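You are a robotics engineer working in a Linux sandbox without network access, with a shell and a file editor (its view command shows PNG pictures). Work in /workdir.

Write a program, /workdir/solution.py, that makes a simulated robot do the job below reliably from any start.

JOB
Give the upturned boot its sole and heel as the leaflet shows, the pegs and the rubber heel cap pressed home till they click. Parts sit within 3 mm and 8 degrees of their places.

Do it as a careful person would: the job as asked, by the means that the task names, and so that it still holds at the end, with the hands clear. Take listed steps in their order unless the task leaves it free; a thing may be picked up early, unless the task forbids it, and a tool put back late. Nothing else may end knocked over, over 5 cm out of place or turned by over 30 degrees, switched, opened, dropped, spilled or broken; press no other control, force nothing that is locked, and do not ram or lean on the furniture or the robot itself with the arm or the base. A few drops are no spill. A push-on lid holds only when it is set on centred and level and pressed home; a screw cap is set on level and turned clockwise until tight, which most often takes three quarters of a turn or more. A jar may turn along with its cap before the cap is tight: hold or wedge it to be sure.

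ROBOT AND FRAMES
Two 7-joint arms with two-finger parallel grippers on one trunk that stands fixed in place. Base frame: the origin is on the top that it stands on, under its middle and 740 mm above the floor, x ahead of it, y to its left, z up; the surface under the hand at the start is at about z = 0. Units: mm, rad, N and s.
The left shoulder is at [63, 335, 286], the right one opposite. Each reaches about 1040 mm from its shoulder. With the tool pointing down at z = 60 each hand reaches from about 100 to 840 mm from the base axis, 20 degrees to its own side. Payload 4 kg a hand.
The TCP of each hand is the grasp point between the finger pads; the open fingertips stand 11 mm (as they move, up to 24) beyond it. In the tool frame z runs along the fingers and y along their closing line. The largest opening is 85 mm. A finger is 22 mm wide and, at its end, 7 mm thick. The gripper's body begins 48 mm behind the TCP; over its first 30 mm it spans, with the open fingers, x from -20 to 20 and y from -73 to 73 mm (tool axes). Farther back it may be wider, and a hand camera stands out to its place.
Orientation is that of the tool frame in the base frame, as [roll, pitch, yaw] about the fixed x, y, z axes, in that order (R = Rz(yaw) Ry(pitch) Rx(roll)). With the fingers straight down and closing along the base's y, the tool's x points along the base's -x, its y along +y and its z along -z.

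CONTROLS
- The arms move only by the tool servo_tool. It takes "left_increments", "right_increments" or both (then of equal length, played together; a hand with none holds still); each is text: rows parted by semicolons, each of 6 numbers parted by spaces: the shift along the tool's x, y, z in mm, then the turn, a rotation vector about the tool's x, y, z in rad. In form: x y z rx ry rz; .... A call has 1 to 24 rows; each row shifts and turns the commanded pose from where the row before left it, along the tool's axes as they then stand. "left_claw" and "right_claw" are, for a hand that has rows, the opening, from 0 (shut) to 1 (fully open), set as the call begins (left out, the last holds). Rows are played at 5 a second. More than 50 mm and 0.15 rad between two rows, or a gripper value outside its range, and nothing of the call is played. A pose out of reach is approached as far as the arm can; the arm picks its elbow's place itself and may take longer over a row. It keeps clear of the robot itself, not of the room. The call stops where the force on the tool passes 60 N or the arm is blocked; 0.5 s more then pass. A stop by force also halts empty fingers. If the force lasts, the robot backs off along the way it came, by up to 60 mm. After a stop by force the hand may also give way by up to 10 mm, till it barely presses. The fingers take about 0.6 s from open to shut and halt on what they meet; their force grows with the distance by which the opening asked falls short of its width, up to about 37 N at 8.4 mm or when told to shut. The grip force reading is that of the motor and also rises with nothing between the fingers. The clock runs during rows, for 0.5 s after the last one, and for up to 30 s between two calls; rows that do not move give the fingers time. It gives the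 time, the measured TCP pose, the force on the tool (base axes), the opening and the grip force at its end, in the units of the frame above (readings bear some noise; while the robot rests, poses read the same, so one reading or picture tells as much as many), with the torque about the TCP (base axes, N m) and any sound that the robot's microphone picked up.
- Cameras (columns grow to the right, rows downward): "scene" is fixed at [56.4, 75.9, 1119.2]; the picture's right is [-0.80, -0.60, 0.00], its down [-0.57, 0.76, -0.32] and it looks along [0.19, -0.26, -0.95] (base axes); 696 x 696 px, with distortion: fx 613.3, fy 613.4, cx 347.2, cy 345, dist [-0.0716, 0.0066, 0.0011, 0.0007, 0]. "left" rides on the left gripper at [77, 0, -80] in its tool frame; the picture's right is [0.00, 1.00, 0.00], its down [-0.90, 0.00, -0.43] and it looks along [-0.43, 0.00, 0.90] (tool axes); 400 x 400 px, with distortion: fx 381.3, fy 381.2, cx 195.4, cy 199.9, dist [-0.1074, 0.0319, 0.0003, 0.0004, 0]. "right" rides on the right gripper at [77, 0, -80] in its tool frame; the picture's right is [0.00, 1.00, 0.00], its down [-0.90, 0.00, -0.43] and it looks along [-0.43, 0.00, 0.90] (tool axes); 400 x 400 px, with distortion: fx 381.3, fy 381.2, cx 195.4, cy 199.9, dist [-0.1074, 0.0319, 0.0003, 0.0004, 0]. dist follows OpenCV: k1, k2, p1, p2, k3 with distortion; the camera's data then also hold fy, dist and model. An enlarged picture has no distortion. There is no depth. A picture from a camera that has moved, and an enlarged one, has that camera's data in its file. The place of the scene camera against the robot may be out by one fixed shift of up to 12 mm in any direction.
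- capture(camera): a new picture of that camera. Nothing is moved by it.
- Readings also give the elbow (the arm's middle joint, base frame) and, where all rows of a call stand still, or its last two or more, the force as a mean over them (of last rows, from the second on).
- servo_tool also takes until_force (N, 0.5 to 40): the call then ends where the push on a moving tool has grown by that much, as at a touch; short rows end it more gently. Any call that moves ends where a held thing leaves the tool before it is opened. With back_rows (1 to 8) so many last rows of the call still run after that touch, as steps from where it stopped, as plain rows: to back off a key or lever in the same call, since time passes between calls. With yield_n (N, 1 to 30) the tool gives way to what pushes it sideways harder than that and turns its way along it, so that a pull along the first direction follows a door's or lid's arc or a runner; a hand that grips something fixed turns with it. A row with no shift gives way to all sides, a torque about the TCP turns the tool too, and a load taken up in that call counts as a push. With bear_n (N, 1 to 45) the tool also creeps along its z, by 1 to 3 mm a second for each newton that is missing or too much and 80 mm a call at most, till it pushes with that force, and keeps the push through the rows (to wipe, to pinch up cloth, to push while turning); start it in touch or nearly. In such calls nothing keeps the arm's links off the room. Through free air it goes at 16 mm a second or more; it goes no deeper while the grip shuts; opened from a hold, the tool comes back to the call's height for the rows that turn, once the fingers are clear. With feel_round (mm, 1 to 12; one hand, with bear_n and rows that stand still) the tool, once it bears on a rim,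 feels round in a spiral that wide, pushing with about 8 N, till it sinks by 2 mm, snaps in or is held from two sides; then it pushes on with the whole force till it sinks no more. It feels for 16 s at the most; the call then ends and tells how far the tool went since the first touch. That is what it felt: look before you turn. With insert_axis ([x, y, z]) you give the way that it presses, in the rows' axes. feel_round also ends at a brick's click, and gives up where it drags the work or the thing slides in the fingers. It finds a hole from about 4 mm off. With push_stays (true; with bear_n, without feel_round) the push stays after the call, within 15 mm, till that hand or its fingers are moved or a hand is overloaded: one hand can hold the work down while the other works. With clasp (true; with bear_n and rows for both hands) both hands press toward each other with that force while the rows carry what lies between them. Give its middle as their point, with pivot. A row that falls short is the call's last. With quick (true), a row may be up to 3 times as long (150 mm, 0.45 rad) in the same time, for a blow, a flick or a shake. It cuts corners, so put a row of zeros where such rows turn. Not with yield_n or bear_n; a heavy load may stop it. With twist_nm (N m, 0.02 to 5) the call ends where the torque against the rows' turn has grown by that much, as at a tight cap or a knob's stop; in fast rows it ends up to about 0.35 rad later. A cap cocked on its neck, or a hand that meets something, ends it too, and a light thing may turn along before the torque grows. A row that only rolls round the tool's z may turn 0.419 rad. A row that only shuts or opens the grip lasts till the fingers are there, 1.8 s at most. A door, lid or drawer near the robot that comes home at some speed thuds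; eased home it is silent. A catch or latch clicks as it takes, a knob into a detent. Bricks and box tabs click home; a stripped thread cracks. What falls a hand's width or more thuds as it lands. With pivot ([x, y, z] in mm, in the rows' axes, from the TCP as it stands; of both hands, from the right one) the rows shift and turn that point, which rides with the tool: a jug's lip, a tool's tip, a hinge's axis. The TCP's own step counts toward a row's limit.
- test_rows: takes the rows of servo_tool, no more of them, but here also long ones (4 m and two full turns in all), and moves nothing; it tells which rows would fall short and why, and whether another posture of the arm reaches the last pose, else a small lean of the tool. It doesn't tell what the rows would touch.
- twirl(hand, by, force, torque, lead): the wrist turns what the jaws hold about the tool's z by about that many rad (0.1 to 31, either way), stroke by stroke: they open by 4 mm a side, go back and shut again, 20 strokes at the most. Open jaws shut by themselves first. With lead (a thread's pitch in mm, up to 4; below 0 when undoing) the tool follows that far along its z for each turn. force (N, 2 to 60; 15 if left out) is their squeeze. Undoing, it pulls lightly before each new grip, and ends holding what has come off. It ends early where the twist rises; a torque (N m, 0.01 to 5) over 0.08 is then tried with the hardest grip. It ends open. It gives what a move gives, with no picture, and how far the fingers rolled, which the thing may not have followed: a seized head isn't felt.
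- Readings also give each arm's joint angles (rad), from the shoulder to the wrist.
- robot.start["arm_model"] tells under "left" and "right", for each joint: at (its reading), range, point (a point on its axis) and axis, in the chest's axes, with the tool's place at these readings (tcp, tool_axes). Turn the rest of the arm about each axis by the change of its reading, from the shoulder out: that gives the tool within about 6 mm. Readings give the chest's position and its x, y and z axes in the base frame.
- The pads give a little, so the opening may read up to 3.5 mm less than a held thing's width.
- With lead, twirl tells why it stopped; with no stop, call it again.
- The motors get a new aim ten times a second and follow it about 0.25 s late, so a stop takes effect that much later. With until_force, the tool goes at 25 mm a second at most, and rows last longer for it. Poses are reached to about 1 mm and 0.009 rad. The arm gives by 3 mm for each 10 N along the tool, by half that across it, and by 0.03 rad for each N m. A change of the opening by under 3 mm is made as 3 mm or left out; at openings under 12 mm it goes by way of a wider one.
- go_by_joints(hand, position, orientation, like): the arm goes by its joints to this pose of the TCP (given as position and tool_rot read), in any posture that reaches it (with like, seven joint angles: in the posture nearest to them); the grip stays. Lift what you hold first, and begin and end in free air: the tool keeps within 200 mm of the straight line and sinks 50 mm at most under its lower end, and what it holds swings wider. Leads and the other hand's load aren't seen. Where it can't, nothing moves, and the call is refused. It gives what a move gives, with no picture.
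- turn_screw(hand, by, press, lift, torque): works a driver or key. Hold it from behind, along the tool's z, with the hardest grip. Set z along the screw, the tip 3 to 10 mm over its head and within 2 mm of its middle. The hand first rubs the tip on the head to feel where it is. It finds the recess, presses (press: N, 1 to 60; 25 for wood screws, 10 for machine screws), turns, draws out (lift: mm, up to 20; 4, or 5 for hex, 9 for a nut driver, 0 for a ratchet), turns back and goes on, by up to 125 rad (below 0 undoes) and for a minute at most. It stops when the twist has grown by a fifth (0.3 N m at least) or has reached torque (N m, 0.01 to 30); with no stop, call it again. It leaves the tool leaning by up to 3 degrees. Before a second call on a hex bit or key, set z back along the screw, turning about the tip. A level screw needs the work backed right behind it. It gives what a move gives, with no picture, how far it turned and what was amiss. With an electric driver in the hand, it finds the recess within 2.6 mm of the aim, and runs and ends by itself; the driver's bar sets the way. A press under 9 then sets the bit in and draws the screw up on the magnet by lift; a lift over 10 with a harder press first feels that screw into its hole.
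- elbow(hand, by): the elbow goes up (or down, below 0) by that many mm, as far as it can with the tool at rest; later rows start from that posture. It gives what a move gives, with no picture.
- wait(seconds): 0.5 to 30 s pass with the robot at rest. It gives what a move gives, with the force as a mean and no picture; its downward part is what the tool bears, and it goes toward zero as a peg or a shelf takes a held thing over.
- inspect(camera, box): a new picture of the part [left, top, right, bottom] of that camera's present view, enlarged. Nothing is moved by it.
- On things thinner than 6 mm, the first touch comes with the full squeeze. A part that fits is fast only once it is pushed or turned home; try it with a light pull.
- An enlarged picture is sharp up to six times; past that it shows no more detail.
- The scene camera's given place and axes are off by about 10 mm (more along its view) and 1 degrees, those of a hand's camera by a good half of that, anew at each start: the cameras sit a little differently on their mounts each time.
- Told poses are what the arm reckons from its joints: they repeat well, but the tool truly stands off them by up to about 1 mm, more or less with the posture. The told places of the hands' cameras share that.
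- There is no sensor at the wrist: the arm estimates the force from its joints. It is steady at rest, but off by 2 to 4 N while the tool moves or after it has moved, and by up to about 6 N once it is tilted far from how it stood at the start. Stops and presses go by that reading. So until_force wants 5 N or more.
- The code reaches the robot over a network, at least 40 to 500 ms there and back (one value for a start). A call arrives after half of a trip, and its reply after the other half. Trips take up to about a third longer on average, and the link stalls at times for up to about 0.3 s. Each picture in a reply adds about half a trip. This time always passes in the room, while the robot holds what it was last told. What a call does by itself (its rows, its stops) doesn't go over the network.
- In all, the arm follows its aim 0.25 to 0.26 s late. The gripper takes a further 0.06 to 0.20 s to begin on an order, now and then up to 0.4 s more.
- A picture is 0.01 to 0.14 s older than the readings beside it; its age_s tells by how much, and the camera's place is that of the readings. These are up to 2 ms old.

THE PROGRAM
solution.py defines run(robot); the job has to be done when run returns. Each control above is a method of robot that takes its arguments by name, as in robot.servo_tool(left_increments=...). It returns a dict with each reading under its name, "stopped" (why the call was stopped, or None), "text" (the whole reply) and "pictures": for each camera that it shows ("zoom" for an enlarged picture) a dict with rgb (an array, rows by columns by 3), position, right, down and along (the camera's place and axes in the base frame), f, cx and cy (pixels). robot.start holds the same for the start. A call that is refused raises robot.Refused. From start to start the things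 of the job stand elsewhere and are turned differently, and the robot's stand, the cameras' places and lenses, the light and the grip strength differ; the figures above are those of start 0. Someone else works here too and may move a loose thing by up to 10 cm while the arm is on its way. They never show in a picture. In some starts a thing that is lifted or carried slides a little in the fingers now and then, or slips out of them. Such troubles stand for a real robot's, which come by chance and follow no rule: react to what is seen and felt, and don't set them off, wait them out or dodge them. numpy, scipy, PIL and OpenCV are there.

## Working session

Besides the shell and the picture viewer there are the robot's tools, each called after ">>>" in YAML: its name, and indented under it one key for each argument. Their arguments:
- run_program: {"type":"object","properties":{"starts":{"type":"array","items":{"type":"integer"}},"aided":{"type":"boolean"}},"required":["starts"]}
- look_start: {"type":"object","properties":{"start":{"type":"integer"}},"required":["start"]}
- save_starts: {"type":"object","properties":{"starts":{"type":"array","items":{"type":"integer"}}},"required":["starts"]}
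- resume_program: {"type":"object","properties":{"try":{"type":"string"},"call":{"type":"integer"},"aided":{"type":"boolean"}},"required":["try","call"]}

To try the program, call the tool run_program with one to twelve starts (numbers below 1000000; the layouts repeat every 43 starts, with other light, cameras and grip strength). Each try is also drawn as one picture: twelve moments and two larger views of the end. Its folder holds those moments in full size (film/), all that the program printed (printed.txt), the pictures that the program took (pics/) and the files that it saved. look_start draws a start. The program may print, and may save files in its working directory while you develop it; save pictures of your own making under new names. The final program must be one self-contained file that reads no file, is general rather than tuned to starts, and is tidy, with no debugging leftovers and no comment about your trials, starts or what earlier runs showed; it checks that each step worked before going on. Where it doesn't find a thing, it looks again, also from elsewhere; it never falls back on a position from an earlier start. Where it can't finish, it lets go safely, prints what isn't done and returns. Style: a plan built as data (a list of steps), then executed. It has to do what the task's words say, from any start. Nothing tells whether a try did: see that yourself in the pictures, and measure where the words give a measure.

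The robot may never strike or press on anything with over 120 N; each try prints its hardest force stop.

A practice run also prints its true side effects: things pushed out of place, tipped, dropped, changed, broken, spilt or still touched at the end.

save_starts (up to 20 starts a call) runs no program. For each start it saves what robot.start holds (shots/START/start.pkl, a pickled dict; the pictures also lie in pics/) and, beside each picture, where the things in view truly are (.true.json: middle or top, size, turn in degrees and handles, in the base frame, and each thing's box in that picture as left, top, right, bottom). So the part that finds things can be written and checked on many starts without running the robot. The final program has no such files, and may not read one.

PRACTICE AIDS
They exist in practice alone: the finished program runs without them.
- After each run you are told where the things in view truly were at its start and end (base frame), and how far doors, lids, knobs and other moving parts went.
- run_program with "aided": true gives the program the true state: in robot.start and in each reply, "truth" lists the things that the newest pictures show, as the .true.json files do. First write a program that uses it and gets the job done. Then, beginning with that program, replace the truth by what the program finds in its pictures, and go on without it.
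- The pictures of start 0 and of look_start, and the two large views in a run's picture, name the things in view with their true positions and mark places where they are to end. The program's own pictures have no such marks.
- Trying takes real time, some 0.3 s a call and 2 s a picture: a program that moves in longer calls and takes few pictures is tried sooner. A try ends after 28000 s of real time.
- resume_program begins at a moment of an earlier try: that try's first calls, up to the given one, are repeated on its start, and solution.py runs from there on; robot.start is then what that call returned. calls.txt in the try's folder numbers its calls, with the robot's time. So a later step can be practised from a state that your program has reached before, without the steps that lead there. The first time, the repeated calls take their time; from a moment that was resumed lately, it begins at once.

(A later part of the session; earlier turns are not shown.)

```bash
cd /workdir; cat dev/p6_parts.py; cat dev/p8_run.py; cat /tmp/v7.py
```

```text
# ----------------------------------------------------------------------------------------------------- finding parts

# shape is the part as it shows; side is 1 where it lies right way up and -1 where it lies upside down.
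Sighting = namedtuple("Sighting", "shape side pose doubt pictures")
PEDESTAL = 17.0         # height at which the small parts are laid out
SLOT_DEPTH = 12.0       # of the pegs' slots in their block
LOOSE_DEPTH = 3.3       # how deep a peg stands that leans in the mouth of a hole
COMPASS = np.array([turn(number * np.pi / 6 * UP)[0] for number in range(12)])
TILTS = [(0, 0), (0, 0.3), (0, -0.3), (0.3, 0), (-0.3, 0)]


def corners(shape, frame, margin):
    """The corners of a box round a posed shape."""
    points = shape.edges(shape.middle + [300, 0, 100])[0]
    return apply(frame, list(product(*zip(points.min(0) - margin, points.max(0) + margin))))


def tilted(shape, frame, **angles):
    return frame @ move(*shape.middle, **angles) @ move(*-shape.middle)


def guesses(shape, level):
    """Poses, with their doubts, in which a plate may lie where its colour was seen."""
    if shape is PEG_BLOCK:
        yield level, doubt(5, 5, 0.3, 0.005, 0.005, 0.1)
    elif shape.arched:
        for pitch, yaw in product((0, -0.3, 0.3), (0, np.pi)):
            yield tilted(shape, level, yaw=yaw, pitch=pitch), doubt(10, 10, 15, 0.25, 0.25, 0.1)
    else:
        yield level, doubt(5, 5, 10, 0.01, 0.01, 0.1)
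        for roll, pitch in TILTS:
            yield tilted(shape, level, roll=roll, pitch=pitch), doubt(5, 5, 10, 0.2, 0.2, 0.2)


def readings(shape, picture, point, radius):
    """The ways in which a loose part may lie near a point, by the colours in a picture."""
    if shape is PEG:
        looks = [(LYING_PEG, LYING, doubt(8, 4, 4, 0.1, 0.05, 0.01)),
                 (STANDING_PEG, move(), doubt(4, 4, 5, 0.01, 0.01, 0.01))]
        if point[2] > 100:
            looks = [(outline, LYING, doubt(3, 4, 4, 0.1, 0.1, 0.01)) for outline in (PEG_ON_BOOT, LYING_PEG)]
        for outline, placing, spread in looks:
            for hint in spot(outline, picture, point[2] + outline.top - 10, point, radius):
                yield from [Sighting(PEG, 1, hint.pose @ placing, spread, [])] * (hint.score > 0.25)
    else:
        for side in (1, -1) if shape.arched else (1,):
            model = shape if side > 0 else shape.reshaped(1, side)
            for hint in spot(model, picture, point[2], point, radius, count=2):
                if hint.score > 0.3:
                    yield from (Sighting(model, side, *guess, []) for guess in guesses(model, hint.pose))


def recognise(room, shape, picture, point, radius):
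    """The reading of a picture that its edges bear out best, or None. The likelier readings come first."""
    best, support = None, 0.5 if shape is PEG and point[2] > 100 else 0.7
    for reading in readings(shape, picture, point, radius):
        found = fit(reading.shape, [picture], reading.pose, reading.doubt, 3 + shape.size / 30)
        overhang = shape.size / 2 if len(shape.holes) else 3
        if found.support > support and room.bears(apply(found.pose, reading.shape.inner), overhang):
            best, support = reading._replace(pose=found.pose), found.support + (0.03 if shape.arched else 0.12)
        if support > 0.93:
            break
    return best


def examine(bench, arm, shape, point):
    """Looks for a loose part near a point, and measures it in an enlarged picture. Gives the sighting or None."""
    rough = recognise(bench.room, shape, bench.take_in(arm.look()), point, 90 if shape.arched or point[2] > 100 else 50)
    if rough is None:
        return None
    picture = arm.look(corners(rough.shape, rough.pose, 10))
    spread = rough.doubt + doubt(0, 0, 0, 0.02, 0.02, 0)
    found = fit(rough.shape, [picture], rough.pose, spread, 3)
    ray = picture.camera[:3, 3] - apply(found.pose, rough.shape.middle)
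    lowest = apply(found.pose, rough.shape.inner)[:, 2].min()
    sunk = max((2 if lowest < 100 else SEAT_HEIGHT - 3) - lowest, 0)
    frame = move(*sunk * ray / ray[2]) @ found.pose
    enough = 0.78 if shape is PEG_BLOCK else 0.6        # a board's corner has much of the block's outline
    return rough._replace(pose=frame, doubt=spread, pictures=[picture]) if found.support > enough else None


def second_look(arm, found):
    """A small part that has tumbled may lie at any height and slope, which takes a view from another side to tell."""
    shape, _, frame, spread, pictures = found
    middle = apply(frame, shape.middle)
    ray = unit(middle - pictures[0].camera[:3, 3])
    if shape.arched or not arm.view(middle, 190, unlike=ray):
        return found
    pictures, spread = pictures + [arm.look(corners(shape, frame, 22))], spread + doubt(0, 0, 0, 0.2, 0.2, 0)
    support = 0.6
    for (roll, pitch), depth in product(TILTS, (0, 8, -8)):
        both = fit(shape, pictures, move(*depth * ray) @ tilted(shape, frame, roll=roll, pitch=pitch), spread, 4)
        if both.support > support:
            found, support = found._replace(pose=both.pose, doubt=spread, pictures=pictures), both.support + 0.04
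        if support > 0.97:
            break
    return found


def with_side(found):
    """The sighting of a small plate that has tumbled, with the side that it shows: the shank's back has no rib, the
    cap's has holes, and a lift's outline is not quite the same on both sides."""
    shape, _, frame, spread, pictures = found
    if shape is SHANK:
        over = relief(pictures[0], frame @ move(z=2.5), 15, 4.3) < 0.02
    elif shape is CAP:
        over = relief(pictures[0], frame @ move(HOLES[0][0], 0, CAP.top), 1.5, 18) > 0.07
    elif shape in (BROWN_LIFT, CREAM_LIFT, RED_LIFT):
        right, wrong = (fit(model, pictures, frame, spread, 2).misfit for model in (shape, shape.reshaped(1, -1)))
        over = wrong < 0.85 * right
    else:
        over = False
    return found._replace(shape=shape.reshaped(1, -1), side=-1) if over else found


def leads(bench, shape, places):
    """Points where a plate may lie: the given ones, then what pictures hint at, with new pictures as they run out."""
    height = PEDESTAL + shape.thickness if 40 < shape.size < 100 else max(shape.top, 12)
    read, faint = [], []
    yield from places
    while True:
        unread = [picture for picture in bench.overviews if picture not in read]
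        if unread:
            read.append(unread[-1])
            hints = [hint for hint in spot(shape, unread[-1], height) if hint.score > (0.2 if shape.arched else 0.3)]
            faint = sorted(faint + [hint for hint in hints if hint.score <= 0.6], key=lambda hint: hint.score)[-5:]
            yield from (apply(hint.pose, shape.middle) for hint in hints if hint.score > 0.6)
        elif faint:
            yield apply(faint.pop().pose, shape.middle)
        elif not bench.explore(places[0] if places else bench.room.boot[:3, 3]):
            return


def search(bench, shape, points):
    """Looks closely at one point after another until a loose part is found. Gives its sighting or None. A shiny part
    may look dull from one side, so the first points are seen from two."""
    for point in points:
        new = all(shape is not sought or length(point - other) > 45 for sought, other in bench.searched)
        if new and bench.room.distance(point[None])[0] > -25:
            arm = bench.view(point, 190 + 0.55 * shape.size) or bench.view(point, 320)
            bench.searched.append((shape, point))
            found = arm and examine(bench, arm, shape, point)
            if arm and not found and shape.colour.shiny and len(bench.searched) <= 3:
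                sight = (arm.tool @ arm.mount)[:3, 2]
                found = arm.view(point, 220, unlike=sight) and examine(bench, arm, shape, point)
            if found:
                return found
    return None


def above(height):
    """Picks the points of a peg that stand out of a hole."""
    return lambda points: points[..., 2] > height


def standing_peg(bench, arm, seat, depth, lean):
    """The pose of a peg in a hole of some depth, where it either stands on its seat or leans in the mouth by about
    some angle. It takes two slanting looks, and gives None where they show no peg."""
    pictures, sight = [], -UP
    bench.make_way(arm, seat[:3, 3])
    while len(pictures) < 2 and arm.view(apply(seat, PEG.middle), 150, (-10, 0, 55, 20), unlike=sight):
        pictures.append(arm.look(corners(PEG, seat, 8 + depth)))
        sight = pictures[-1].camera[:3, 2]
    if not pictures:
        return None
    frames = [seat @ move(z=depth) @ pose(turn(lean * way)) @ move(z=-LOOSE_DEPTH) for way in [np.zeros(3), *COMPASS]]
    spread = doubt_at(move(z=PEG_LENGTH / 2 - LOOSE_DEPTH), doubt(0.5, 0.5, 0.5, 0.08, 0.08, 0.01))
    fits = [fit(PEG, pictures, frame, spread, 4, above(depth)) for frame in frames + [seat]]
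    best = max(fits, key=lambda found: found.support - found.misfit)
    return best.pose if best.support > 0.6 else None


def peg_in_block(bench, upset):
    """The sighting of a peg that stands in the block, or None. One that may have been upset gets a closer look."""
    block = search(bench, PEG_BLOCK, leads(bench, PEG_BLOCK, []))
    if block is None:
        return None
    picture, slots = block.pictures[-1], [block.pose @ move(x, 0, PEG_BLOCK.top - SLOT_DEPTH) for x in (-40, 0, 40)]
    likeness = picture.likeness(PEG.colour)
    for slot in sorted(slots, key=lambda slot: -length(slot[:3, 3] - bench.right.linkage.shoulder)):
        if picture.sample(likeness, apply(slot, PEG.inner[12:17 if upset else None])[:, None])[0].mean() > 0.25:
            frame = standing_peg(bench, bench.active, slot, SLOT_DEPTH, 25 * DEGREE) if upset else slot
            if frame is not None:
                return Sighting(PEG, 1, frame, doubt(1, 1, 0.7, 0.015, 0.015, 0.01), [])
    return None


def locate(bench, shape, places, mistakes):
    """Finds a loose part, first at the places where it was last known to be, but not where it was mistaken twice."""
    bench.searched = [(shape, place) for place in mistakes if np.sum(length(mistakes - place) < 45) > 1]
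    if shape is not PEG:
        return search(bench, shape, leads(bench, shape, places))
    return (search(bench, PEG, places) or peg_in_block(bench, bool(places))
            or search(bench, PEG, leads(bench, LYING_PEG, places)))


def on_edge(bench, shape, ruled_out):
    """The frame, with y across it, in which most pictures agree that a small plate stands on its edge, or None."""
    edge = Plate(rounded_box(0, 0, shape.size, 8, 3), 0.1, shape.colour)
    hints = chain.from_iterable(spot(edge, picture, shape.size / 2) for picture in bench.overviews[-40:])
    frames = [frame for score, frame in hints if score > 0.35 and bench.room.distance(frame[None, :3, 3])[0] > 25
              and all(length(frame[:3, 3] - place) > 20 for place in ruled_out)]
    return max(frames, key=lambda frame: sum(length((frame - other)[:3, 3]) < 8 for other in frames), default=None)
ATTEMPTS = 16
NONSENSE = (ValueError, IndexError, cv2.error)      # what the reckoning raises on a picture that shows nothing of use


def persist(name, attempt, *arguments):
    """Repeats an attempt until it tells of success."""
    for _ in range(ATTEMPTS):
        try:
            if attempt(*arguments):
                return
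        except Trouble as trouble:
            print(f"{name}: {trouble}")
        except NONSENSE as error:
            print(f"{name}: what was seen made no sense ({error})")
    raise Trouble(f"{name} did not succeed")


def prepare(bench):
    persist("the survey of the table", bench.survey)
    for arm in (bench.left, bench.right):
        try:
            persist(f"truing the {arm.name} camera", bench.true_camera, arm)
        except Trouble:
            del bench.arms[arm.name]
            bench.active = arm.other
    if not bench.arms:
        raise Trouble("neither camera could be trued on the boot")
    bench.redraw()


def execute(bench, plan):
    """Carries out the steps in their order. Gives the fitter that was at work last, and the steps that are not done."""
    for number, step in enumerate(plan):
        fitter = Fitter(bench, step)
        try:
            persist(step.name, step.work, fitter)
        except Trouble:
            return fitter, plan[number:]
        if step.shape is PEG:
            bench.room.pegs.append(step.seat[:2, 3])
    return fitter, []


def run(robot):
    bench, undone = Bench(robot), PLAN
    try:
        prepare(bench)
        fitter, undone = execute(bench, PLAN)
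        fitter.recover()
        if fitter.held is not None:
            fitter.set_down()
        bench.active.line(raised(bench.active.aim, 60), until_force=10)
    except (Trouble, *NONSENSE) as trouble:
        print(f"Stopped: {trouble}.")
    print(f"Not done: {', '.join(step.name for step in undone)}." if undone else "The sole and the heel are fitted.")
from dv import *
import json
from PIL import Image
P,F=load('140_start277'); states,_=pickle.load(open('/workdir/runs/140_start277/states.pkl','rb')); st=states['leather midsole']
def get(name,arm='left'):
    d=json.load(open(f'/workdir/runs/139_start277/pics/{name}.json')); d['rgb']=np.array(Image.open(f'/workdir/runs/139_start277/pics/{name}.png').convert('RGB'))
    l=Lens(); vars(l).update(st['arms'][arm]['lens']); return Picture(d,l,move(0,0,5000),85)
seat=st['boots']['left']@CORK_SEAT; ims=[]
for n in ('254_zoom','262_zoom','270_zoom','278_zoom'):
    p=get(n); spread=doubt(1,1,4,.03,.03,.04)
    for x in (0,4,-4):
        f=fit(CORK,[p],seat@move(x,0,abs(x)/2),spread,3); g=gap(seat@move(*CORK.middle),f.pose@move(*CORK.middle))
        print(n,x,round(f.support,2),(g*[1,1,1,57.3,57.3,57.3]).round(1),round(length(g[3:])*57.3,1))
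        if x==0: ims.append(np.ascontiguousarray(drawn(p,CORK,f.pose)))
    print(p.told[:3,2].round(2))
for n in ('296_left','301_zoom','366_zoom','372_zoom'): ims.append(get(n).rgb*1.3)
sheet(ims,'/workdir/pics/a.png',4,380,1)
```

```bash
cd /workdir; cat dev/p4_motion.py
```

```text
# -------------------------------------------------------------------------------------------------------------- room

CLUTTER = 42.0          # nothing loose on the table stands higher
ELBOW_ROOM = 110.0      # no wall is nearer to a shoulder
LEAFLET_WIDTH, LEAFLET_DEPTH, LEAFLET_HEIGHT = 420.0, 193.0, 265.0
PAPER = Colour(0.23, 0.08, 0.7, 0.09, 0.3)


class Room:
    """The obstacles: the robot's own stand, the boot, the leaflet, and walls wherever no table top has been seen."""

    def __init__(self, shoulders):
        self.shoulders = np.array(shoulders)
        self.boot = self.leaflet = self.walls = None
        self.pegs = []
        self.table = self.paper_edge = np.empty((0, 2))
        self.space = None

    def note(self, picture):
        """Takes in where a picture shows bare table, and where white paper borders on it."""
        table = np.uint8(picture.table())
        if table.mean() > 0.04:
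            sparse = np.zeros(table.shape, bool)
            sparse[::5, ::5] = True
            bare = cv2.erode(table, np.ones((5, 5))) > 0
            border = (cv2.dilate(np.uint8(bare), np.ones((15, 15))) > 0) & (picture.likeness(PAPER) > 0.5)
            self.table = np.vstack([self.table, picture.ground(bare & sparse)[:, :2]])
            self.paper_edge = np.vstack([self.paper_edge, picture.ground(border)[:, :2]])
        cells = np.uint8(np.histogram2d(*self.table.T, [np.arange(-900, 901, 10)] * 2)[0] > 0)
        cells = cv2.morphologyEx(cells, cv2.MORPH_CLOSE, np.ones((3, 3)))
        self.space = 10 * cv2.distanceTransform(cells, cv2.DIST_L2, 3)
        if self.boot is not None and len(self.table) > 50:
            ahead = heading(self.boot) + np.pi / 2
            angles = ahead + np.arange(-20, 115, 5) * DEGREE
            normals = np.c_[np.cos(angles), np.sin(angles)]
            self.leaflet = self.find_leaflet(ahead) or self.leaflet
            offsets = np.maximum(np.sort(self.table @ normals.T, axis=0)[-8],
                                 (self.shoulders[:, :2] @ normals.T).max(0) + ELBOW_ROOM)
            if self.leaflet is not None:
                frame, right, left = self.leaflet
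                back = apply(frame, (LEAFLET_DEPTH - 20, (right + left) / 2, 0))
                offsets = np.maximum(offsets, normals @ back[:2])
            self.walls = normals, offsets

    def find_leaflet(self, ahead):
        """The frame of the leaflet's lower edge, which is the first long white edge behind the boot, and its ends."""
        lines = []
        for yaw in ahead + np.arange(-25, 26) * DEGREE:
            frame = move(*self.boot[:2, 3], yaw=yaw)
            depth, side = ((self.paper_edge - frame[:2, 3]) @ frame[:2, :2]).T
            cells = np.histogram2d(depth, side, [np.arange(100, 480, 4), np.arange(-700, 500, 10)])[0] > 0
            runs = (cells[1:] | cells[:-1]).sum(1)
            lines += [(101 + 4 * index, run, frame) for index, run in enumerate(runs) if run >= 13]
        if not lines:
            return None
        nearest = min(line[0] for line in lines)
        depth, _, frame = max((line for line in lines if line[0] < nearest + 110), key=lambda line: line[1])
        frame = frame @ move(x=depth)
        depth, side = ((self.paper_edge - frame[:2, 3]) @ frame[:2, :2]).T
        start, middle, end = np.percentile(side[np.abs(depth - 2) < 6], [3, 50, 97])
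        depth, side = ((self.table - frame[:2, 3]) @ frame[:2, :2]).T
        beside = side[(depth > 25) & (depth < 70)]
        right = max(beside[beside < middle].max(initial=-np.inf), min(end - LEAFLET_WIDTH, start) - 10)
        left = min(beside[beside > middle].min(initial=np.inf), max(start + LEAFLET_WIDTH, end) + 10)
        return frame, min(right, left - LEAFLET_WIDTH), max(left, right + LEAFLET_WIDTH)

    def free_space(self, points):
        """How far the bare table reaches round the places under some points."""
        cells = np.clip((points[..., :2] + 900) // 10, 0, len(self.space) - 1).astype(int)
        return self.space[cells[..., 0], cells[..., 1]]

    def bears(self, points, overhang):
        """Whether a loose thing can lie at these points: on the table, a board or, with some overhang, the boot."""
        middle, lowest = points.mean(0), points[:, 2].min()
        if lowest < CLUTTER:
            table = cv2.convexHull(np.float32(np.vstack([self.table, self.shoulders[:, :2]])))
            inside = cv2.pointPolygonTest(table, tuple(middle[:2]), True)
            return inside > -25 and self.body_distance(middle[None])[0] > -10
        over_boot = cv2.pointPolygonTest(np.float32(BOOT.outline), tuple(apply(inverse(self.boot), middle)[:2]), True)
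        return over_boot > -overhang and lowest < SEAT_HEIGHT + PEG_TOP + 12

    def boot_distance(self, points):
        if self.boot is None:
            return points[:, 2] - 200
        local = apply(inverse(self.boot), points)
        distances = [box_distance(local, (-21, -51, -150), (140, 51, -132)),
                     box_distance(local, (-17, -32, -150), (80, 32, -1)),
                     box_distance(local, (60, -34, -45), (174, 35, 4))]
        distances += [rod_distance(local, (*hole, 0), (*hole, PEG_TOP - 2)) - PEG_RADIUS for hole in self.pegs]
        return np.min(distances, axis=0)

    def stack_distance(self, points):
        """How far points are from the room that a travelling arm leaves for the parts on the boot."""
        if self.boot is None:
            return self.boot_distance(points)
        return box_distance(apply(inverse(self.boot), points), (-24, -42, -10), (183, 43, 30))

    def leaflet_distance(self, points):
        if self.leaflet is None:
            return points[:, 2] - LEAFLET_HEIGHT - 10
        frame, right, left = self.leaflet
        x, y, z = apply(inverse(frame), points).T
        face = (z * LEAFLET_DEPTH - x * LEAFLET_HEIGHT) / np.hypot(LEAFLET_DEPTH, LEAFLET_HEIGHT)
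        return np.max([face, z - LEAFLET_HEIGHT, right - y, y - left], axis=0) - 10

    def body_distance(self, points):
        """How far points are from the boot and from the robot's own stand."""
        distances = [rod_distance(points, (0, 0, 0), (0, 0, 70)) - 55,
                     box_distance(points, (-120, -42, 80), (62, 42, 135)),
                     rod_distance(points, (0, 0, 100), (-60, 0, 1100)) - 40]
        distances += [rod_distance(points, shoulder * [1, 1, 0], shoulder) - 76 for shoulder in self.shoulders]
        return np.min(distances + [self.boot_distance(points)] * (self.boot is not None), axis=0)

    def distance(self, points):
        """How far points are from the nearest obstacle."""
        distances = [self.body_distance(points), self.boot_distance(points), self.leaflet_distance(points)]
        if self.walls is not None:
            normals, offsets = self.walls
            distances.append((offsets - points[:, :2] @ normals.T).min(1))
        return np.min(distances, axis=0)


# -------------------------------------------------------------------------------------------------------------- arms

FULL_OPENING = 85.0
CRUISE = 270.0          # height of the TCP on longer ways
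Stop = namedtuple("Stop", "tool angles")


class Trouble(Exception):
    """Something did not go as meant; the step in hand has to start over."""


class Refusal(Trouble):
    """The robot did not move."""


class Linkage:
    """The joints of one arm."""

    def __init__(self, model, chest):
        self.zero, (self.low, self.high) = np.array(model["at"]), np.array(model["range"]).T
        self.points, self.axes = np.array(model["point"]) + chest, unit(model["axis"])
        self.tool = pose(Rotation.from_matrix(np.transpose(model["tool_axes"])).as_matrix(), model["tcp"] + chest)
        self.shoulder = np.r_[self.points[0, :2], self.points[1, 2]]

    def forward(self, angles):
        """The tool's pose, and a point on and the axis of each joint."""
        rotation, shift = np.eye(3), np.zeros(3)
        points, axes = np.empty((7, 3)), np.empty((7, 3))
        for i in range(7):
            points[i], axes[i] = rotation @ self.points[i] + shift, rotation @ self.axes[i]
            rotation = turn(axes[i] * (angles[i] - self.zero[i])) @ rotation
            shift = points[i] - rotation @ self.points[i]
        return pose(rotation, shift) @ self.tool, points, axes

    def solve(self, target):
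        """Joint angles that reach a pose with the elbow up and some room left in every joint, or None."""
        wrist = target[:3, 3] - 360 * target[:3, 2] - self.shoulder
        angles = np.array([np.sign(self.axes[0, 2]) * np.arctan2(wrist[1], wrist[0]), 0.6, 0, 1.7, 0, 0.84, 0])
        tool, _, axes = self.forward(angles)
        angles[6] = np.arctan2(np.cross(tool[:3, 0], target[:3, 0]) @ axes[6], tool[:3, 0] @ target[:3, 0])
        spare = np.array([0.1, 0.1, 0.1, 0.06, 0.1, 0.08, 0.2])
        low, high, pull = self.low + spare, self.high - spare, np.array([0, 0, 1e-3, 0, 3e-4, 0, 0])
        low[3] = 0.25
        for _ in range(40):
            angles = np.clip(angles, low, high)
            tool, points, axes = self.forward(angles)
            error = np.r_[(target[:3, 3] - tool[:3, 3]) / 300, cv2.Rodrigues(target[:3, :3] @ tool[:3, :3].T)[0][:, 0]]
            slopes = np.c_[np.cross(axes, tool[:3, 3] - points) / 300, axes].T
            stiffness, drive = slopes.T @ slopes + np.diag(pull + 2e-4), slopes.T @ error - pull * angles
            step = np.linalg.solve(stiffness, drive)
            free = ~((angles <= low) & (step < 0) | (angles >= high) & (step > 0))
            step[:] = 0
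            step[free] = np.linalg.solve(stiffness[np.ix_(free, free)], drive[free])
            if np.abs(step).max() < 1e-3:
                break
            angles = angles + step * min(1, 0.4 / np.abs(step).max())
        return np.clip(angles, low, high) if length(error) < 0.006 else None


def hand_balls(width):
    """Balls (x, y, z, radius) that fill a hand at an opening: the ends of its pads, its fingers, then its body."""
    half, tip = width / 2, fingertip(width)
    balls = [(x, side * (half + 4), tip - 4, 4) for x in (-7, 0, 7) for side in (1, -1)]
    for side in (1, -1):
        balls += [(x, side * (half + 7), tip - back, 7) for x in (-5, 5) for back in (13, 24)]
        balls += [(0, side * (half + 13), tip - 40, 17), (0, side * (32 + half / 2), -62, 21)]
    balls += [(0, 0, -72, 26), (0, 0, -112, 42), (0, 0, -160, 44), (0, 0, -210, 45), (0, 0, -260, 48)]
    balls += [(83, 0, -95, 24), (52, 0, -110, 20), (58, 25, -153, 27), (58, -25, -153, 27), (-42, 0, -97, 27)]
    return np.array(balls, float)


PAD_BALLS, FINGER_BALLS = 6, 18
NO_BALLS = np.empty((0, 4))


def placed(frame, balls):
    return np.c_[apply(frame, balls[:, :3]), balls[:, 3]]


class Arm:
    """One arm with its hand and camera."""

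    def __init__(self, robot, name):
        self.robot, self.name, self.lens = robot, name, Lens()
        self.linkage = Linkage(robot.start["arm_model"][name], np.array(robot.start["chest position"]))
        self.room = self.other = None
        self.read(robot.start)
        self.aim = self.tool
        self.clicked = False            # whether something was heard to snap in, and not to pop out again
        self.load = NO_BALLS            # balls that fill what the hand carries
        self.barred = []                # joint angles that the arm has failed to reach
        self.balks = 0                  # how often it has lately found no way
        self.chance = np.random.default_rng(0)
        self.first_view = Picture(robot.start["pictures"][name], self.lens, self.tool, self.width)
        self.told_mount = inverse(self.tool) @ self.first_view.told        # it differs a little from picture to picture

    def read(self, reply):
        def reading(key):
            return np.array(reply[f"{self.name}_{key}"])

        self.tool = pose(Rotation.from_euler("xyz", reading("tool_rot")).as_matrix(), reading("position"))
        self.angles = reading("joint angles")
        self.width, self.grip_force = float(reading("width")), float(reading("grip_force"))

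    @property
    def mount(self):
        return self.told_mount @ self.lens.error

    def balls(self, angles, width, tool=None, loaded=True):
        """Balls that fill the hand, its load and the arm."""
        reckoned, joints, _ = self.linkage.forward(angles)
        links = np.vstack([np.linspace(joints[1], joints[3], 8)[3:], np.linspace(joints[3], joints[5], 7)[1:],
                           [(2 * joints[5] + joints[6]) / 3]])
        hand = np.vstack([hand_balls(width), self.load if loaded else NO_BALLS])
        return np.vstack([placed(reckoned if tool is None else tool, hand), np.c_[links, np.full(len(links), 56)]])

    def gaps(self, balls, floor=CLUTTER, alone=False):
        """The gaps between each ball and the room, a level floor and, unless alone, the other arm."""
        gaps = [self.room.distance(balls[:, :3]), balls[:, 2] - floor]
        if not alone:
            other = self.other.balls(self.other.angles, self.other.width)
            gaps.append((length(balls[:, None, :3] - other[:, :3]) - other[:, 3] - 20).min(1))
        return gaps - balls[:, 3]

    def travel_gaps(self, angles):
        balls = self.balls(angles, self.width)
        return np.vstack([self.gaps(balls), self.room.stack_distance(balls[:, :3]) - balls[:, 3]])

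    def solve(self, target):
        angles = self.linkage.solve(target)
        return None if angles is None or any(np.abs(angles - other).max() < 0.15 for other in self.barred) else angles

    def posture(self, target, margin=12):
        """Joint angles for a pose in free air, or None."""
        angles = self.solve(target)
        width = self.width if len(self.load) else FULL_OPENING
        return angles if angles is not None and self.gaps(self.balls(angles, width)).min() > margin else None

    def way_clear(self, start, end, least):
        """Whether the arm keeps some gaps while its joints go straight from one posture to another."""
        postures = np.linspace(start, end, int(np.abs(end - start)[:6].sum() / 0.06 + abs(end - start)[6] / 0.2) + 3)
        way = np.array([self.linkage.forward(angles)[0][:3, 3] for angles in postures])
        if rod_distance(way, way[0], way[-1] + 1e-3).max() > 180 or way[:, 2].min() < min(way[[0, -1], 2]) - 40:
            return False
        return abs(end[0] - start[0]) < 1.7 and all(np.all(self.travel_gaps(angles) > least)
                                                    for offset in (2, 0, 1, 3) for angles in postures[offset::4])

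    def route(self, target):
        """Stops by which the arm gets to a target without touching anything, or None.

        Ways grow from both ends, first straight up and then at random, until two of them can be joined.
        """
        ends = Stop(self.aim, self.angles), Stop(target, self.solve(target))
        if ends[1].angles is None:
            return None
        least = np.minimum(np.minimum(*[self.travel_gaps(end.angles) for end in ends]) - 3, 10)
        if self.way_clear(self.angles, ends[1].angles, least):
            return ends[1:]
        trees, chance = [[[end]] for end in ends], self.chance
        for trial in range(160):
            own, others = trees[trial % 2], trees[1 - trial % 2]
            way = own[chance.integers(len(own)) * (trial > 5)]
            if trial < 6:
                tool = raised(way[-1].tool, max(CRUISE + 80 * (trial // 2 - 1) - way[-1].tool[2, 3], 30))
            else:
                tool = way[-1].tool @ nudge(gap(way[-1].tool, others[0][0].tool) * chance.uniform(-0.1, 0.4))
                tool = move(*chance.normal(20 * UP, 60)) @ tool @ move(yaw=chance.normal(0, 0.5))
            stop = Stop(tool, self.solve(tool))
            if stop.angles is not None and self.way_clear(way[-1].angles, stop.angles, least):
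                own.append(way + [stop])
                nearest = sorted(others, key=lambda other: (len(other) > 1) * length(other[-1].angles - stop.angles))
                for other in nearest[:3]:
                    if self.way_clear(stop.angles, other[-1].angles, least):
                        return (own[-1] + other[::-1])[::1 - 2 * (trial % 2)][1:]
        return None

    def call(self, control, **arguments):
        try:
            reply = getattr(self.robot, control)(**arguments)
        except self.robot.Refused as refusal:
            raise Refusal(f"the {self.name} arm refused a move: {refusal}") from None
        self.read(reply)
        heard = str(reply.get("heard"))
        self.clicked = "snap" in heard or self.clicked and "pop" not in heard
        return reply

    def swing(self, stop):
        """Goes to a stop by the joints. Tells whether the robot agreed to."""
        try:
            reply = self.call("go_by_joints", hand=self.name, position=stop.tool[:3, 3].tolist(),
                              orientation=roll_pitch_yaw(stop.tool).tolist(), like=stop.angles.tolist())
        except Refusal:
            return False
        self.aim = self.tool if reply["stopped"] else stop.tool
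        if reply["stopped"]:
            raise Trouble(f"the {self.name} arm was stopped on its way: {reply['stopped']}")
        return True

    def reach(self, target):
        """Goes to a pose round the obstacles. Tells whether a way was found.

        A swing that is refused is made in short ones, or else in straight moves.
        """
        route = self.route(target)
        for stop in route or ():
            if not self.swing(stop):
                self.barred.append(stop.angles)
                postures = np.linspace(self.angles, stop.angles, int(np.abs(stop.angles - self.angles).max() / 0.4) + 2)
                for hop in [Stop(self.linkage.forward(angles)[0], angles) for angles in postures[1:-1]] + [stop]:
                    if not self.swing(hop):
                        self.glide(hop.tool)
                    if np.abs(self.angles - hop.angles).max() > 0.4:
                        raise Trouble(f"the {self.name} arm took another posture than was planned")
                self.barred.pop()
        return route is not None

    def travel(self, target):
        if not any(self.reach(target) for _ in range(5)):
            self.balks += 1
            raise Trouble(f"the {self.name} arm has no free way")

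    def line(self, target, step=15.0, rest=0, opening=None, **options):
        """Moves the tool straight to a pose, then rests for some rows. Gives the reply."""
        start, way = self.aim, gap(self.aim, target)
        count = int(np.ceil(max(min(length(way[:3]) / step, 24 - rest), length(way[3:]) / 0.1) - 1e-6))
        poses = [start @ nudge(way * i / count) for i in range(count)] + [target] * (1 + max(rest, count == 0))
        rows = [" ".join(f"{value:.5f}" for value in gap(*pair)) for pair in zip(poses, poses[1:])]
        options[f"{self.name}_increments"] = ";".join(rows)
        if opening is not None:
            options[f"{self.name}_claw"] = min(opening / FULL_OPENING, 1.0)
        reply = self.call("servo_tool", **options)
        self.aim = self.tool if reply["stopped"] else target
        if "now lies on" in str(reply["stopped"]) and count:
            self.aim = start @ nudge(way * (gap(start, self.tool)[:3] @ way[:3]) / (way[:3] @ way[:3]))
        return reply

    def glide(self, target, step=15.0, **options):
        """A straight move that must meet nothing. Where it ends off its target, the rest is made up once."""
        for tolerance in (2, 5):
            reply = self.line(target, step, **options)
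            if reply["stopped"]:
                raise Trouble(f"the {self.name} hand was stopped on its way: {reply['stopped']}")
            if length(gap(self.tool, target)[:3]) < tolerance:
                return
            self.aim = self.tool
        self.barred.append(self.angles)
        raise Trouble(f"the {self.name} hand did not get where it was sent")

    def open(self, width):
        return self.line(self.aim, opening=width, rest=4)

    def look(self, points=None):
        """A picture by the hand's camera: the whole view, or enlarged round some points."""
        data = None
        if points is not None:
            whole, local = self.first_view, apply(inverse(self.tool @ self.mount), points)
            edge = len(whole.rgb)
            pixels = np.clip(local[:, :2] / np.maximum(local[:, 2:], 1) * whole.focal + whole.centre, 0, edge)
            side = int(max(np.ptp(pixels, axis=0).max() + 16, edge / 6))
            if side < 0.85 * edge:
                corner = np.clip((pixels.min(0) + pixels.max(0) - side) / 2, 0, edge - side).astype(int)
                box = np.r_[corner, corner + side].tolist()
                data = self.robot.inspect(camera=self.name, box=box)["pictures"]["zoom"]
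        data = data or self.robot.capture(camera=self.name)["pictures"][self.name]
        self.told_mount = inverse(self.tool) @ camera_pose(data)
        screens = self.other.balls(self.other.angles, self.other.width), self.room.body_distance
        return Picture(data, self.lens, self.tool, self.width, *screens)

    def viewpoint(self, point, distance, yaw, pitch):
        """The tool's pose from which the camera looks at a point."""
        rotation = downward(yaw, pitch)[:3, :3]
        return pose(rotation, point - rotation @ apply(self.mount, distance * UP))

    def sees(self, tool, point):
        eye = (tool @ self.mount)[:3, 3]
        return self.room.distance(np.linspace(point, eye, 20)[3:]).min() > -5

    def view(self, point, distance, pitches=(20, 0, 40, -20, 55), unlike=UP, margin=12):
        """Takes the camera to the handiest place from which it has a point in view, and not along a given line of
        sight. Tells whether there is one."""
        choices = []
        for (rank, pitch), yaw in product(enumerate(pitches), heading(self.aim) + np.arange(12) * np.pi / 6):
            tool = self.viewpoint(point, distance, yaw, pitch * DEGREE)
            new = (tool @ self.mount)[:3, 2] @ unlike < np.cos(28 * DEGREE)
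            angles = self.posture(tool, margin) if new and self.sees(tool, point) else None
            if angles is not None:
                choices.append((np.abs(angles - self.angles).max() + 0.3 * abs(angles[6]) + 1.5 * rank, tool))
        for _, tool in sorted(choices, key=first)[:6]:
            if self.reach(tool):
                if self.width < FULL_OPENING - 5:
                    self.open(FULL_OPENING)
                return True
        return False
```

```bash
cd /workdir; sed -n 278,296p dev/p7_steps.py; grep -n "def is_there" -A14 dev/p7_steps.py; cat dev/x_debug.py; cat dev/dv.py; cat /tmp/audit.py; ls runs | wc -l; df -h /workdir | tail -1
```

```text
        self.found, self.places = found, [apply(found.pose, found.shape.middle)]

    def is_gripped(self):
        return self.arm.grip_force > 2 and 2.5 < self.arm.width < self.grip.width + 4

    def is_squashed(self):
        return self.step.shape is OUTSOLE and self.is_gripped() and self.arm.width < self.grip.width - 12

    def is_there(self):
        """Whether the part that has just been found is on its seat already, as a slanting look from close by tells."""
        middle = apply(self.bench.room.boot @ self.step.seat, self.step.shape.middle)
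        if length((self.places[0] - middle) * [1, 1, 0.4]) > 7:
            return False
        self.arm = self.bench.active
        in_view = self.arm.view(middle, 130 + self.step.shape.size / 3, (-10, 0, 10, 55))
        return in_view and (self.check() or self.settle())

    def choose_grip(self):
        """The arm and the grip for the part as it lies, or None."""
286:    def is_there(self):
287-        """Whether the part that has just been found is on its seat already, as a slanting look from close by tells."""
288-        middle = apply(self.bench.room.boot @ self.step.seat, self.step.shape.middle)
289-        if length((self.places[0] - middle) * [1, 1, 0.4]) > 7:
290-            return False
291-        self.arm = self.bench.active
292-        in_view = self.arm.view(middle, 130 + self.step.shape.size / 3, (-10, 0, 10, 55))
293-        return in_view and (self.check() or self.settle())
294-
295-    def choose_grip(self):
296-        """The arm and the grip for the part as it lies, or None."""
297-        found, picture = self.found, self.bench.overviews[-1]
298-        bare, near, choices = np.float32(picture.table()), 6 + found.shape.size / 7, []
299-        for cost, grip in grip_choices(self.step, found, found.pose, (0, 10, -10)):
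300-            tool = taking(self.bench, self.step, found.pose, grip)


# ---- development harness
import warnings as _w; _w.simplefilter('ignore')
import pickle as _pk, time as _time, traceback as _tb, builtins as _bi
np.set_printoptions(linewidth=200, suppress=True, precision=2)
_log=open('log.txt','w'); _state={'t':0,'calls':0}; _sum=[]
def log(*a): _bi.print(*a,file=_log); _log.flush()
_msgs={}
def print(*a):
    log('>>>',*a); m=' '.join(map(str,a)).replace('fitting the ','').replace('was stopped on its way: stopped','stop').replace('the held thing left the tool','LEFT').replace(' (right hand)','').replace(' (left hand)','')
    if 'returned False' not in m: _msgs.setdefault(m[:64] if 'File' not in m else m[-300:],[]).append(int(_state['t']))
def show(T): return '(%.2f %.2f %.2f | %.2f %.2f %.2f)'%(*T[:3,3],*np.degrees(Rotation.from_matrix(T[:3,:3]).as_euler('xyz')))
_NAME={id(v):k for k,v in list(globals().items()) if isinstance(v,(Plate,Peg))}
_pics=[]; _fits=[]; _rooms=[]
_pinit=Picture.__init__
def _init(self,data,lens,tool=None,width=None,*a,**k):
    _pinit(self,data,lens,tool,width,*a,**k); self.n=len(_pics)
    _pics.append(dict(data=data,tool=tool,width=width,error=lens.error.copy(),hue=lens.table_hue.copy()))
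Picture.__init__=_init
_fit=fit
def fit(shape,picture,guess,guess_doubt,*a,**k):
    f=_fit(shape,picture,guess,guess_doubt,*a,**k)
    _fits.append((_NAME.get(id(shape)),[p.n for p in picture],guess,guess_doubt,tuple(f),[p.lens.error.copy() for p in picture],a[0] if a else 4))
    g=gap(guess@move(*shape.middle),f.pose@move(*shape.middle))
    log('   fit%d %s p%s %s sup %.2f moved %s'%(len(_fits)-1,_NAME.get(id(shape)),[p.n for p in picture],show(f.pose),f.support,g*[1,1,1,57.3,57.3,57.3]))
    return f
_call=Arm.call
def _c(self,control,**a):
    try: r=_call(self,control,**a)
    except Refusal as e:
        print('refused'); log('  REFUSED',e,show(self.tool),self.angles,{k:np.round(v,2) for k,v in a.items() if k in ('position','orientation','like')}); raise
    self._last=(control,a,r); _state['t']=r['t']; _state['calls']+=1; return r
Arm.call=_c
def _wrap(name):
    f=getattr(Arm,name)
    def g(self,target,*a,**k):
        try: return f(self,target,*a,**k)
        finally:
            if hasattr(self,'_last'):
                c,aa,r=self._last; e=gap(target,self.tool)
                extra=' '.join(l for l in r['text'].split('\n') if not l.startswith(('left_','right_','left joints','right joints','chest','t:','stopped')))
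                log('  %s %s t%.0f #%d %s err %s w%.1f/%.0f F%s %s %s %s'%(self.name[0],name,r['t'],_state['calls']+len(_pics)-2,target[:3,3].round(1),e*[1,1,1,57.3,57.3,57.3],self.width,r[self.name+'_grip_force'],np.round(r[self.name+'_ft_force']),{a:(round(float(b),1) if np.isscalar(b) else '') for a,b in k.items() if a!='rest'} or '',(r['stopped'] or '')[:150],extra))
    setattr(Arm,name,g)
_wrap('line'); _wrap('reach')
_route=Arm.route
def _ro(self,target):
    t=_time.time(); r=_route(self,target)
    if r is None or len(r)>3 or _time.time()-t>2: log('   route',self.name,r and len(r),'cpu %.1f'%(_time.time()-t))
    if r is None: _pk.dump((dict(vars(self.room)),{a.name:(a.aim,a.angles,a.width,a.load) for a in (self,self.other)},self.name,target),open('noroute%d.pkl'%min(len(_rooms),3),'wb')); _rooms.append(0)
    return r
Arm.route=_ro
def _dumpstate(b,name):
    st=dict(call=_state['calls']+len(_pics)-2+_state.get('offset',0),room=dict(vars(b.room)),boots=b.boots,active=b.active.name,unseen=b.unseen,
        overviews=[(_pics[p.n]['data'],'left' if p.lens is b.left.lens else 'right',p.tool,p.width,p.clear.astype(np.float16)) for p in b.overviews],
        arms={n:dict(aim=a.aim,barred=a.barred,lens=dict(vars(a.lens))) for n,a in b.arms.items()})
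    _states[name]=st; return st['call']
_states={}
_finit=Fitter.__init__
def _fi(self,bench,step):
    log('STEP',step.name,'call',_dumpstate(bench,step.name)); _finit(self,bench,step)
Fitter.__init__=_fi
def _fa(_f):
    def g(self):
        r=_f(self)
        if not r: print(self.step.name+': attempt returned False')
        return r
    return g
PLAN=[s._replace(work=_fa(s.work)) for s in PLAN]
_fin=Fitter.feel_in
def _fe(self,seat):
    p=_fin(self,seat); d=(p-seat)[:2,3]; log('  depth %.1f'%(seat[2,3]+self.step.entry-(self.arm.tool@self.held)[2,3]))
    if length(d)>0: print(self.step.name+': probe %s'%d.round(1))
    return p
Fitter.feel_in=_fe
_cg=Fitter.choose_grip
def _cgw(self):
    t=_time.time(); out=_cg(self); out and log('  grip',out[0].name,show(out[1].tool),'pitch',out[1].pitch,'cost %.1f'%out[1].cost,'side',self.found.side,'cpu %.1f'%(_time.time()-t)); return out
Fitter.choose_grip=_cgw
for _n in ('set_down','press','drag_out','topple'):
    def _w(self,_f=getattr(Fitter,_n),_n=_n):
        print(self.step.name+': '+_n); return _f(self)
    setattr(Fitter,_n,_w)
_se=Fitter.settle
def _sew(self):
    r=_se(self)
    if self.step.rim: print(self.step.name+': settle %s'%r)
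    return r
Fitter.settle=_sew
class _Proxy:
    def __init__(s,robot,start): s._r=robot; s.start=start
    def __getattr__(s,k): return getattr(s._r,k)
def restore(robot,run,name):
    states,start=_pk.load(open(f'/workdir/runs/{run}/states.pkl','rb')); st=states[name]
    b=Bench(_Proxy(robot,start)); vars(b.room).update(st['room']); b.boots=st['boots']; b.active=b.arms[st['active']]; b.unseen=st['unseen']
    for n,a in b.arms.items():
        if n+'_position' in robot.start: a.read(robot.start)
        a.aim=st['arms'][n]['aim']; a.barred=st['arms'][n]['barred']; vars(a.lens).update(st['arms'][n]['lens'])
    for data,n,tool,width,clear in st['overviews']:
        p=Picture(data,b.arms[n].lens,tool,width); p.clear=np.float32(clear); b.overviews.append(p)
    for a in b.arms.values(): a.call('wait',seconds=0.5)
    _state['start']=start
    return b,PLAN[[s.name for s in PLAN].index(name):]
def auto(robot,*runs):
    best=[]
    for run in runs:
        states,start=_pk.load(open(f'/workdir/runs/{run}/states.pkl','rb'))
        for name,st in states.items():
            best.append((sum(length(np.array(robot.start[n+'_position'])-st['arms'][n]['aim'][:3,3]) for n in ('left','right') if n+'_position' in robot.start),run,name))
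    d,run,name=min(best); _bi.print(run,name,round(d,1))
    return restore(robot,run,name)
ATTEMPTS=globals().get("TRIES",12)
def _tr(f):
    def g(*a):
        try: return f(*a)
        except (ValueError,IndexError,cv2.error): print('EXC '+_tb.format_exc()[-500:]); raise
    return g
_persist=persist
def persist(name,attempt,*a): return _persist(name,_tr(attempt),*a)
_run=globals().get('experiment',run)
def run(robot):
    t=_time.time()
    try: _run(robot)
    except Exception: print(_tb.format_exc()[-700:])
    _pk.dump((_pics,_fits),open('debug.pkl','wb')); _pk.dump((_states,_state.get('start',dict(robot.start))),open('states.pkl','wb')); _bi.print(' | '.join('%s @%d%s'%(m,ts[0],'x%d'%len(ts) if len(ts)>1 else '') for m,ts in _msgs.items()))
from lib import *
def load(run):
    d=glob.glob(f'/workdir/runs/{run}*/debug.pkl')[-1] if '_' not in run else f'/workdir/runs/{run}/debug.pkl'
    return pickle.load(open(d,'rb'))
def pic(P,n,error=None):
    r=P[n]; l=Lens(); l.error=r['error'] if error is None else error; l.table_hue=r['hue']; p=Picture(r['data'],l,r['tool'],r['width']); return p
if __name__=='__main__':
    P,F=load(sys.argv[1]); ims=[]
    for a in sys.argv[2:]:
        if a[0]=='p': im=pic(P,int(a[1:])).rgb*1.2
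        else:
            k=0 if a[-1]=='a' else -1; name,n,g,gd,f,e=F[int(a.rstrip('a'))][:6]; im=drawn(pic(P,n[k],e[k]),globals()[name],f[0])
        im=np.ascontiguousarray(im); cv2.putText(im,a,(3,16),0,0.6,(255,0,0),2); ims.append(im)
    sheet(ims,'/workdir/pics/a.png',min(4,len(ims)),380,1)
from dv import *
import re
R=[]
for f in sorted(glob.glob('/workdir/runs/1[0-4]?_start*/debug.pkl')+glob.glob('/workdir/runs/9?_start*/debug.pkl')):
    try: P,F=pickle.load(open(f,'rb'))
    except Exception: continue
    S=[x for x in F if x[0]=='SHANK' and x[4][2]>0.7 and P[x[1][-1]]['data']['f']>500]
    if not S: continue
    out=[]
    for x in (S[0],S[-1]):
        p=pic(P,x[1][-1],x[5][-1]); fr=x[4][0]
        out+=[round(float(relief(p,fr@move(z=2.5),15,4.3)),3),round(float(fr[2,3]),1)]
    R.append((f.split('/')[3],*out))
print(len(R))
print('first look, least relief',sorted(R,key=lambda r:r[1])[:8])
print('last look, least relief',sorted(R,key=lambda r:r[3])[:12])
print('off pedestal at first',[r for r in R if abs(r[2]-17)>6])
392
/dev/vda        252G   39G   43G  48% /
```

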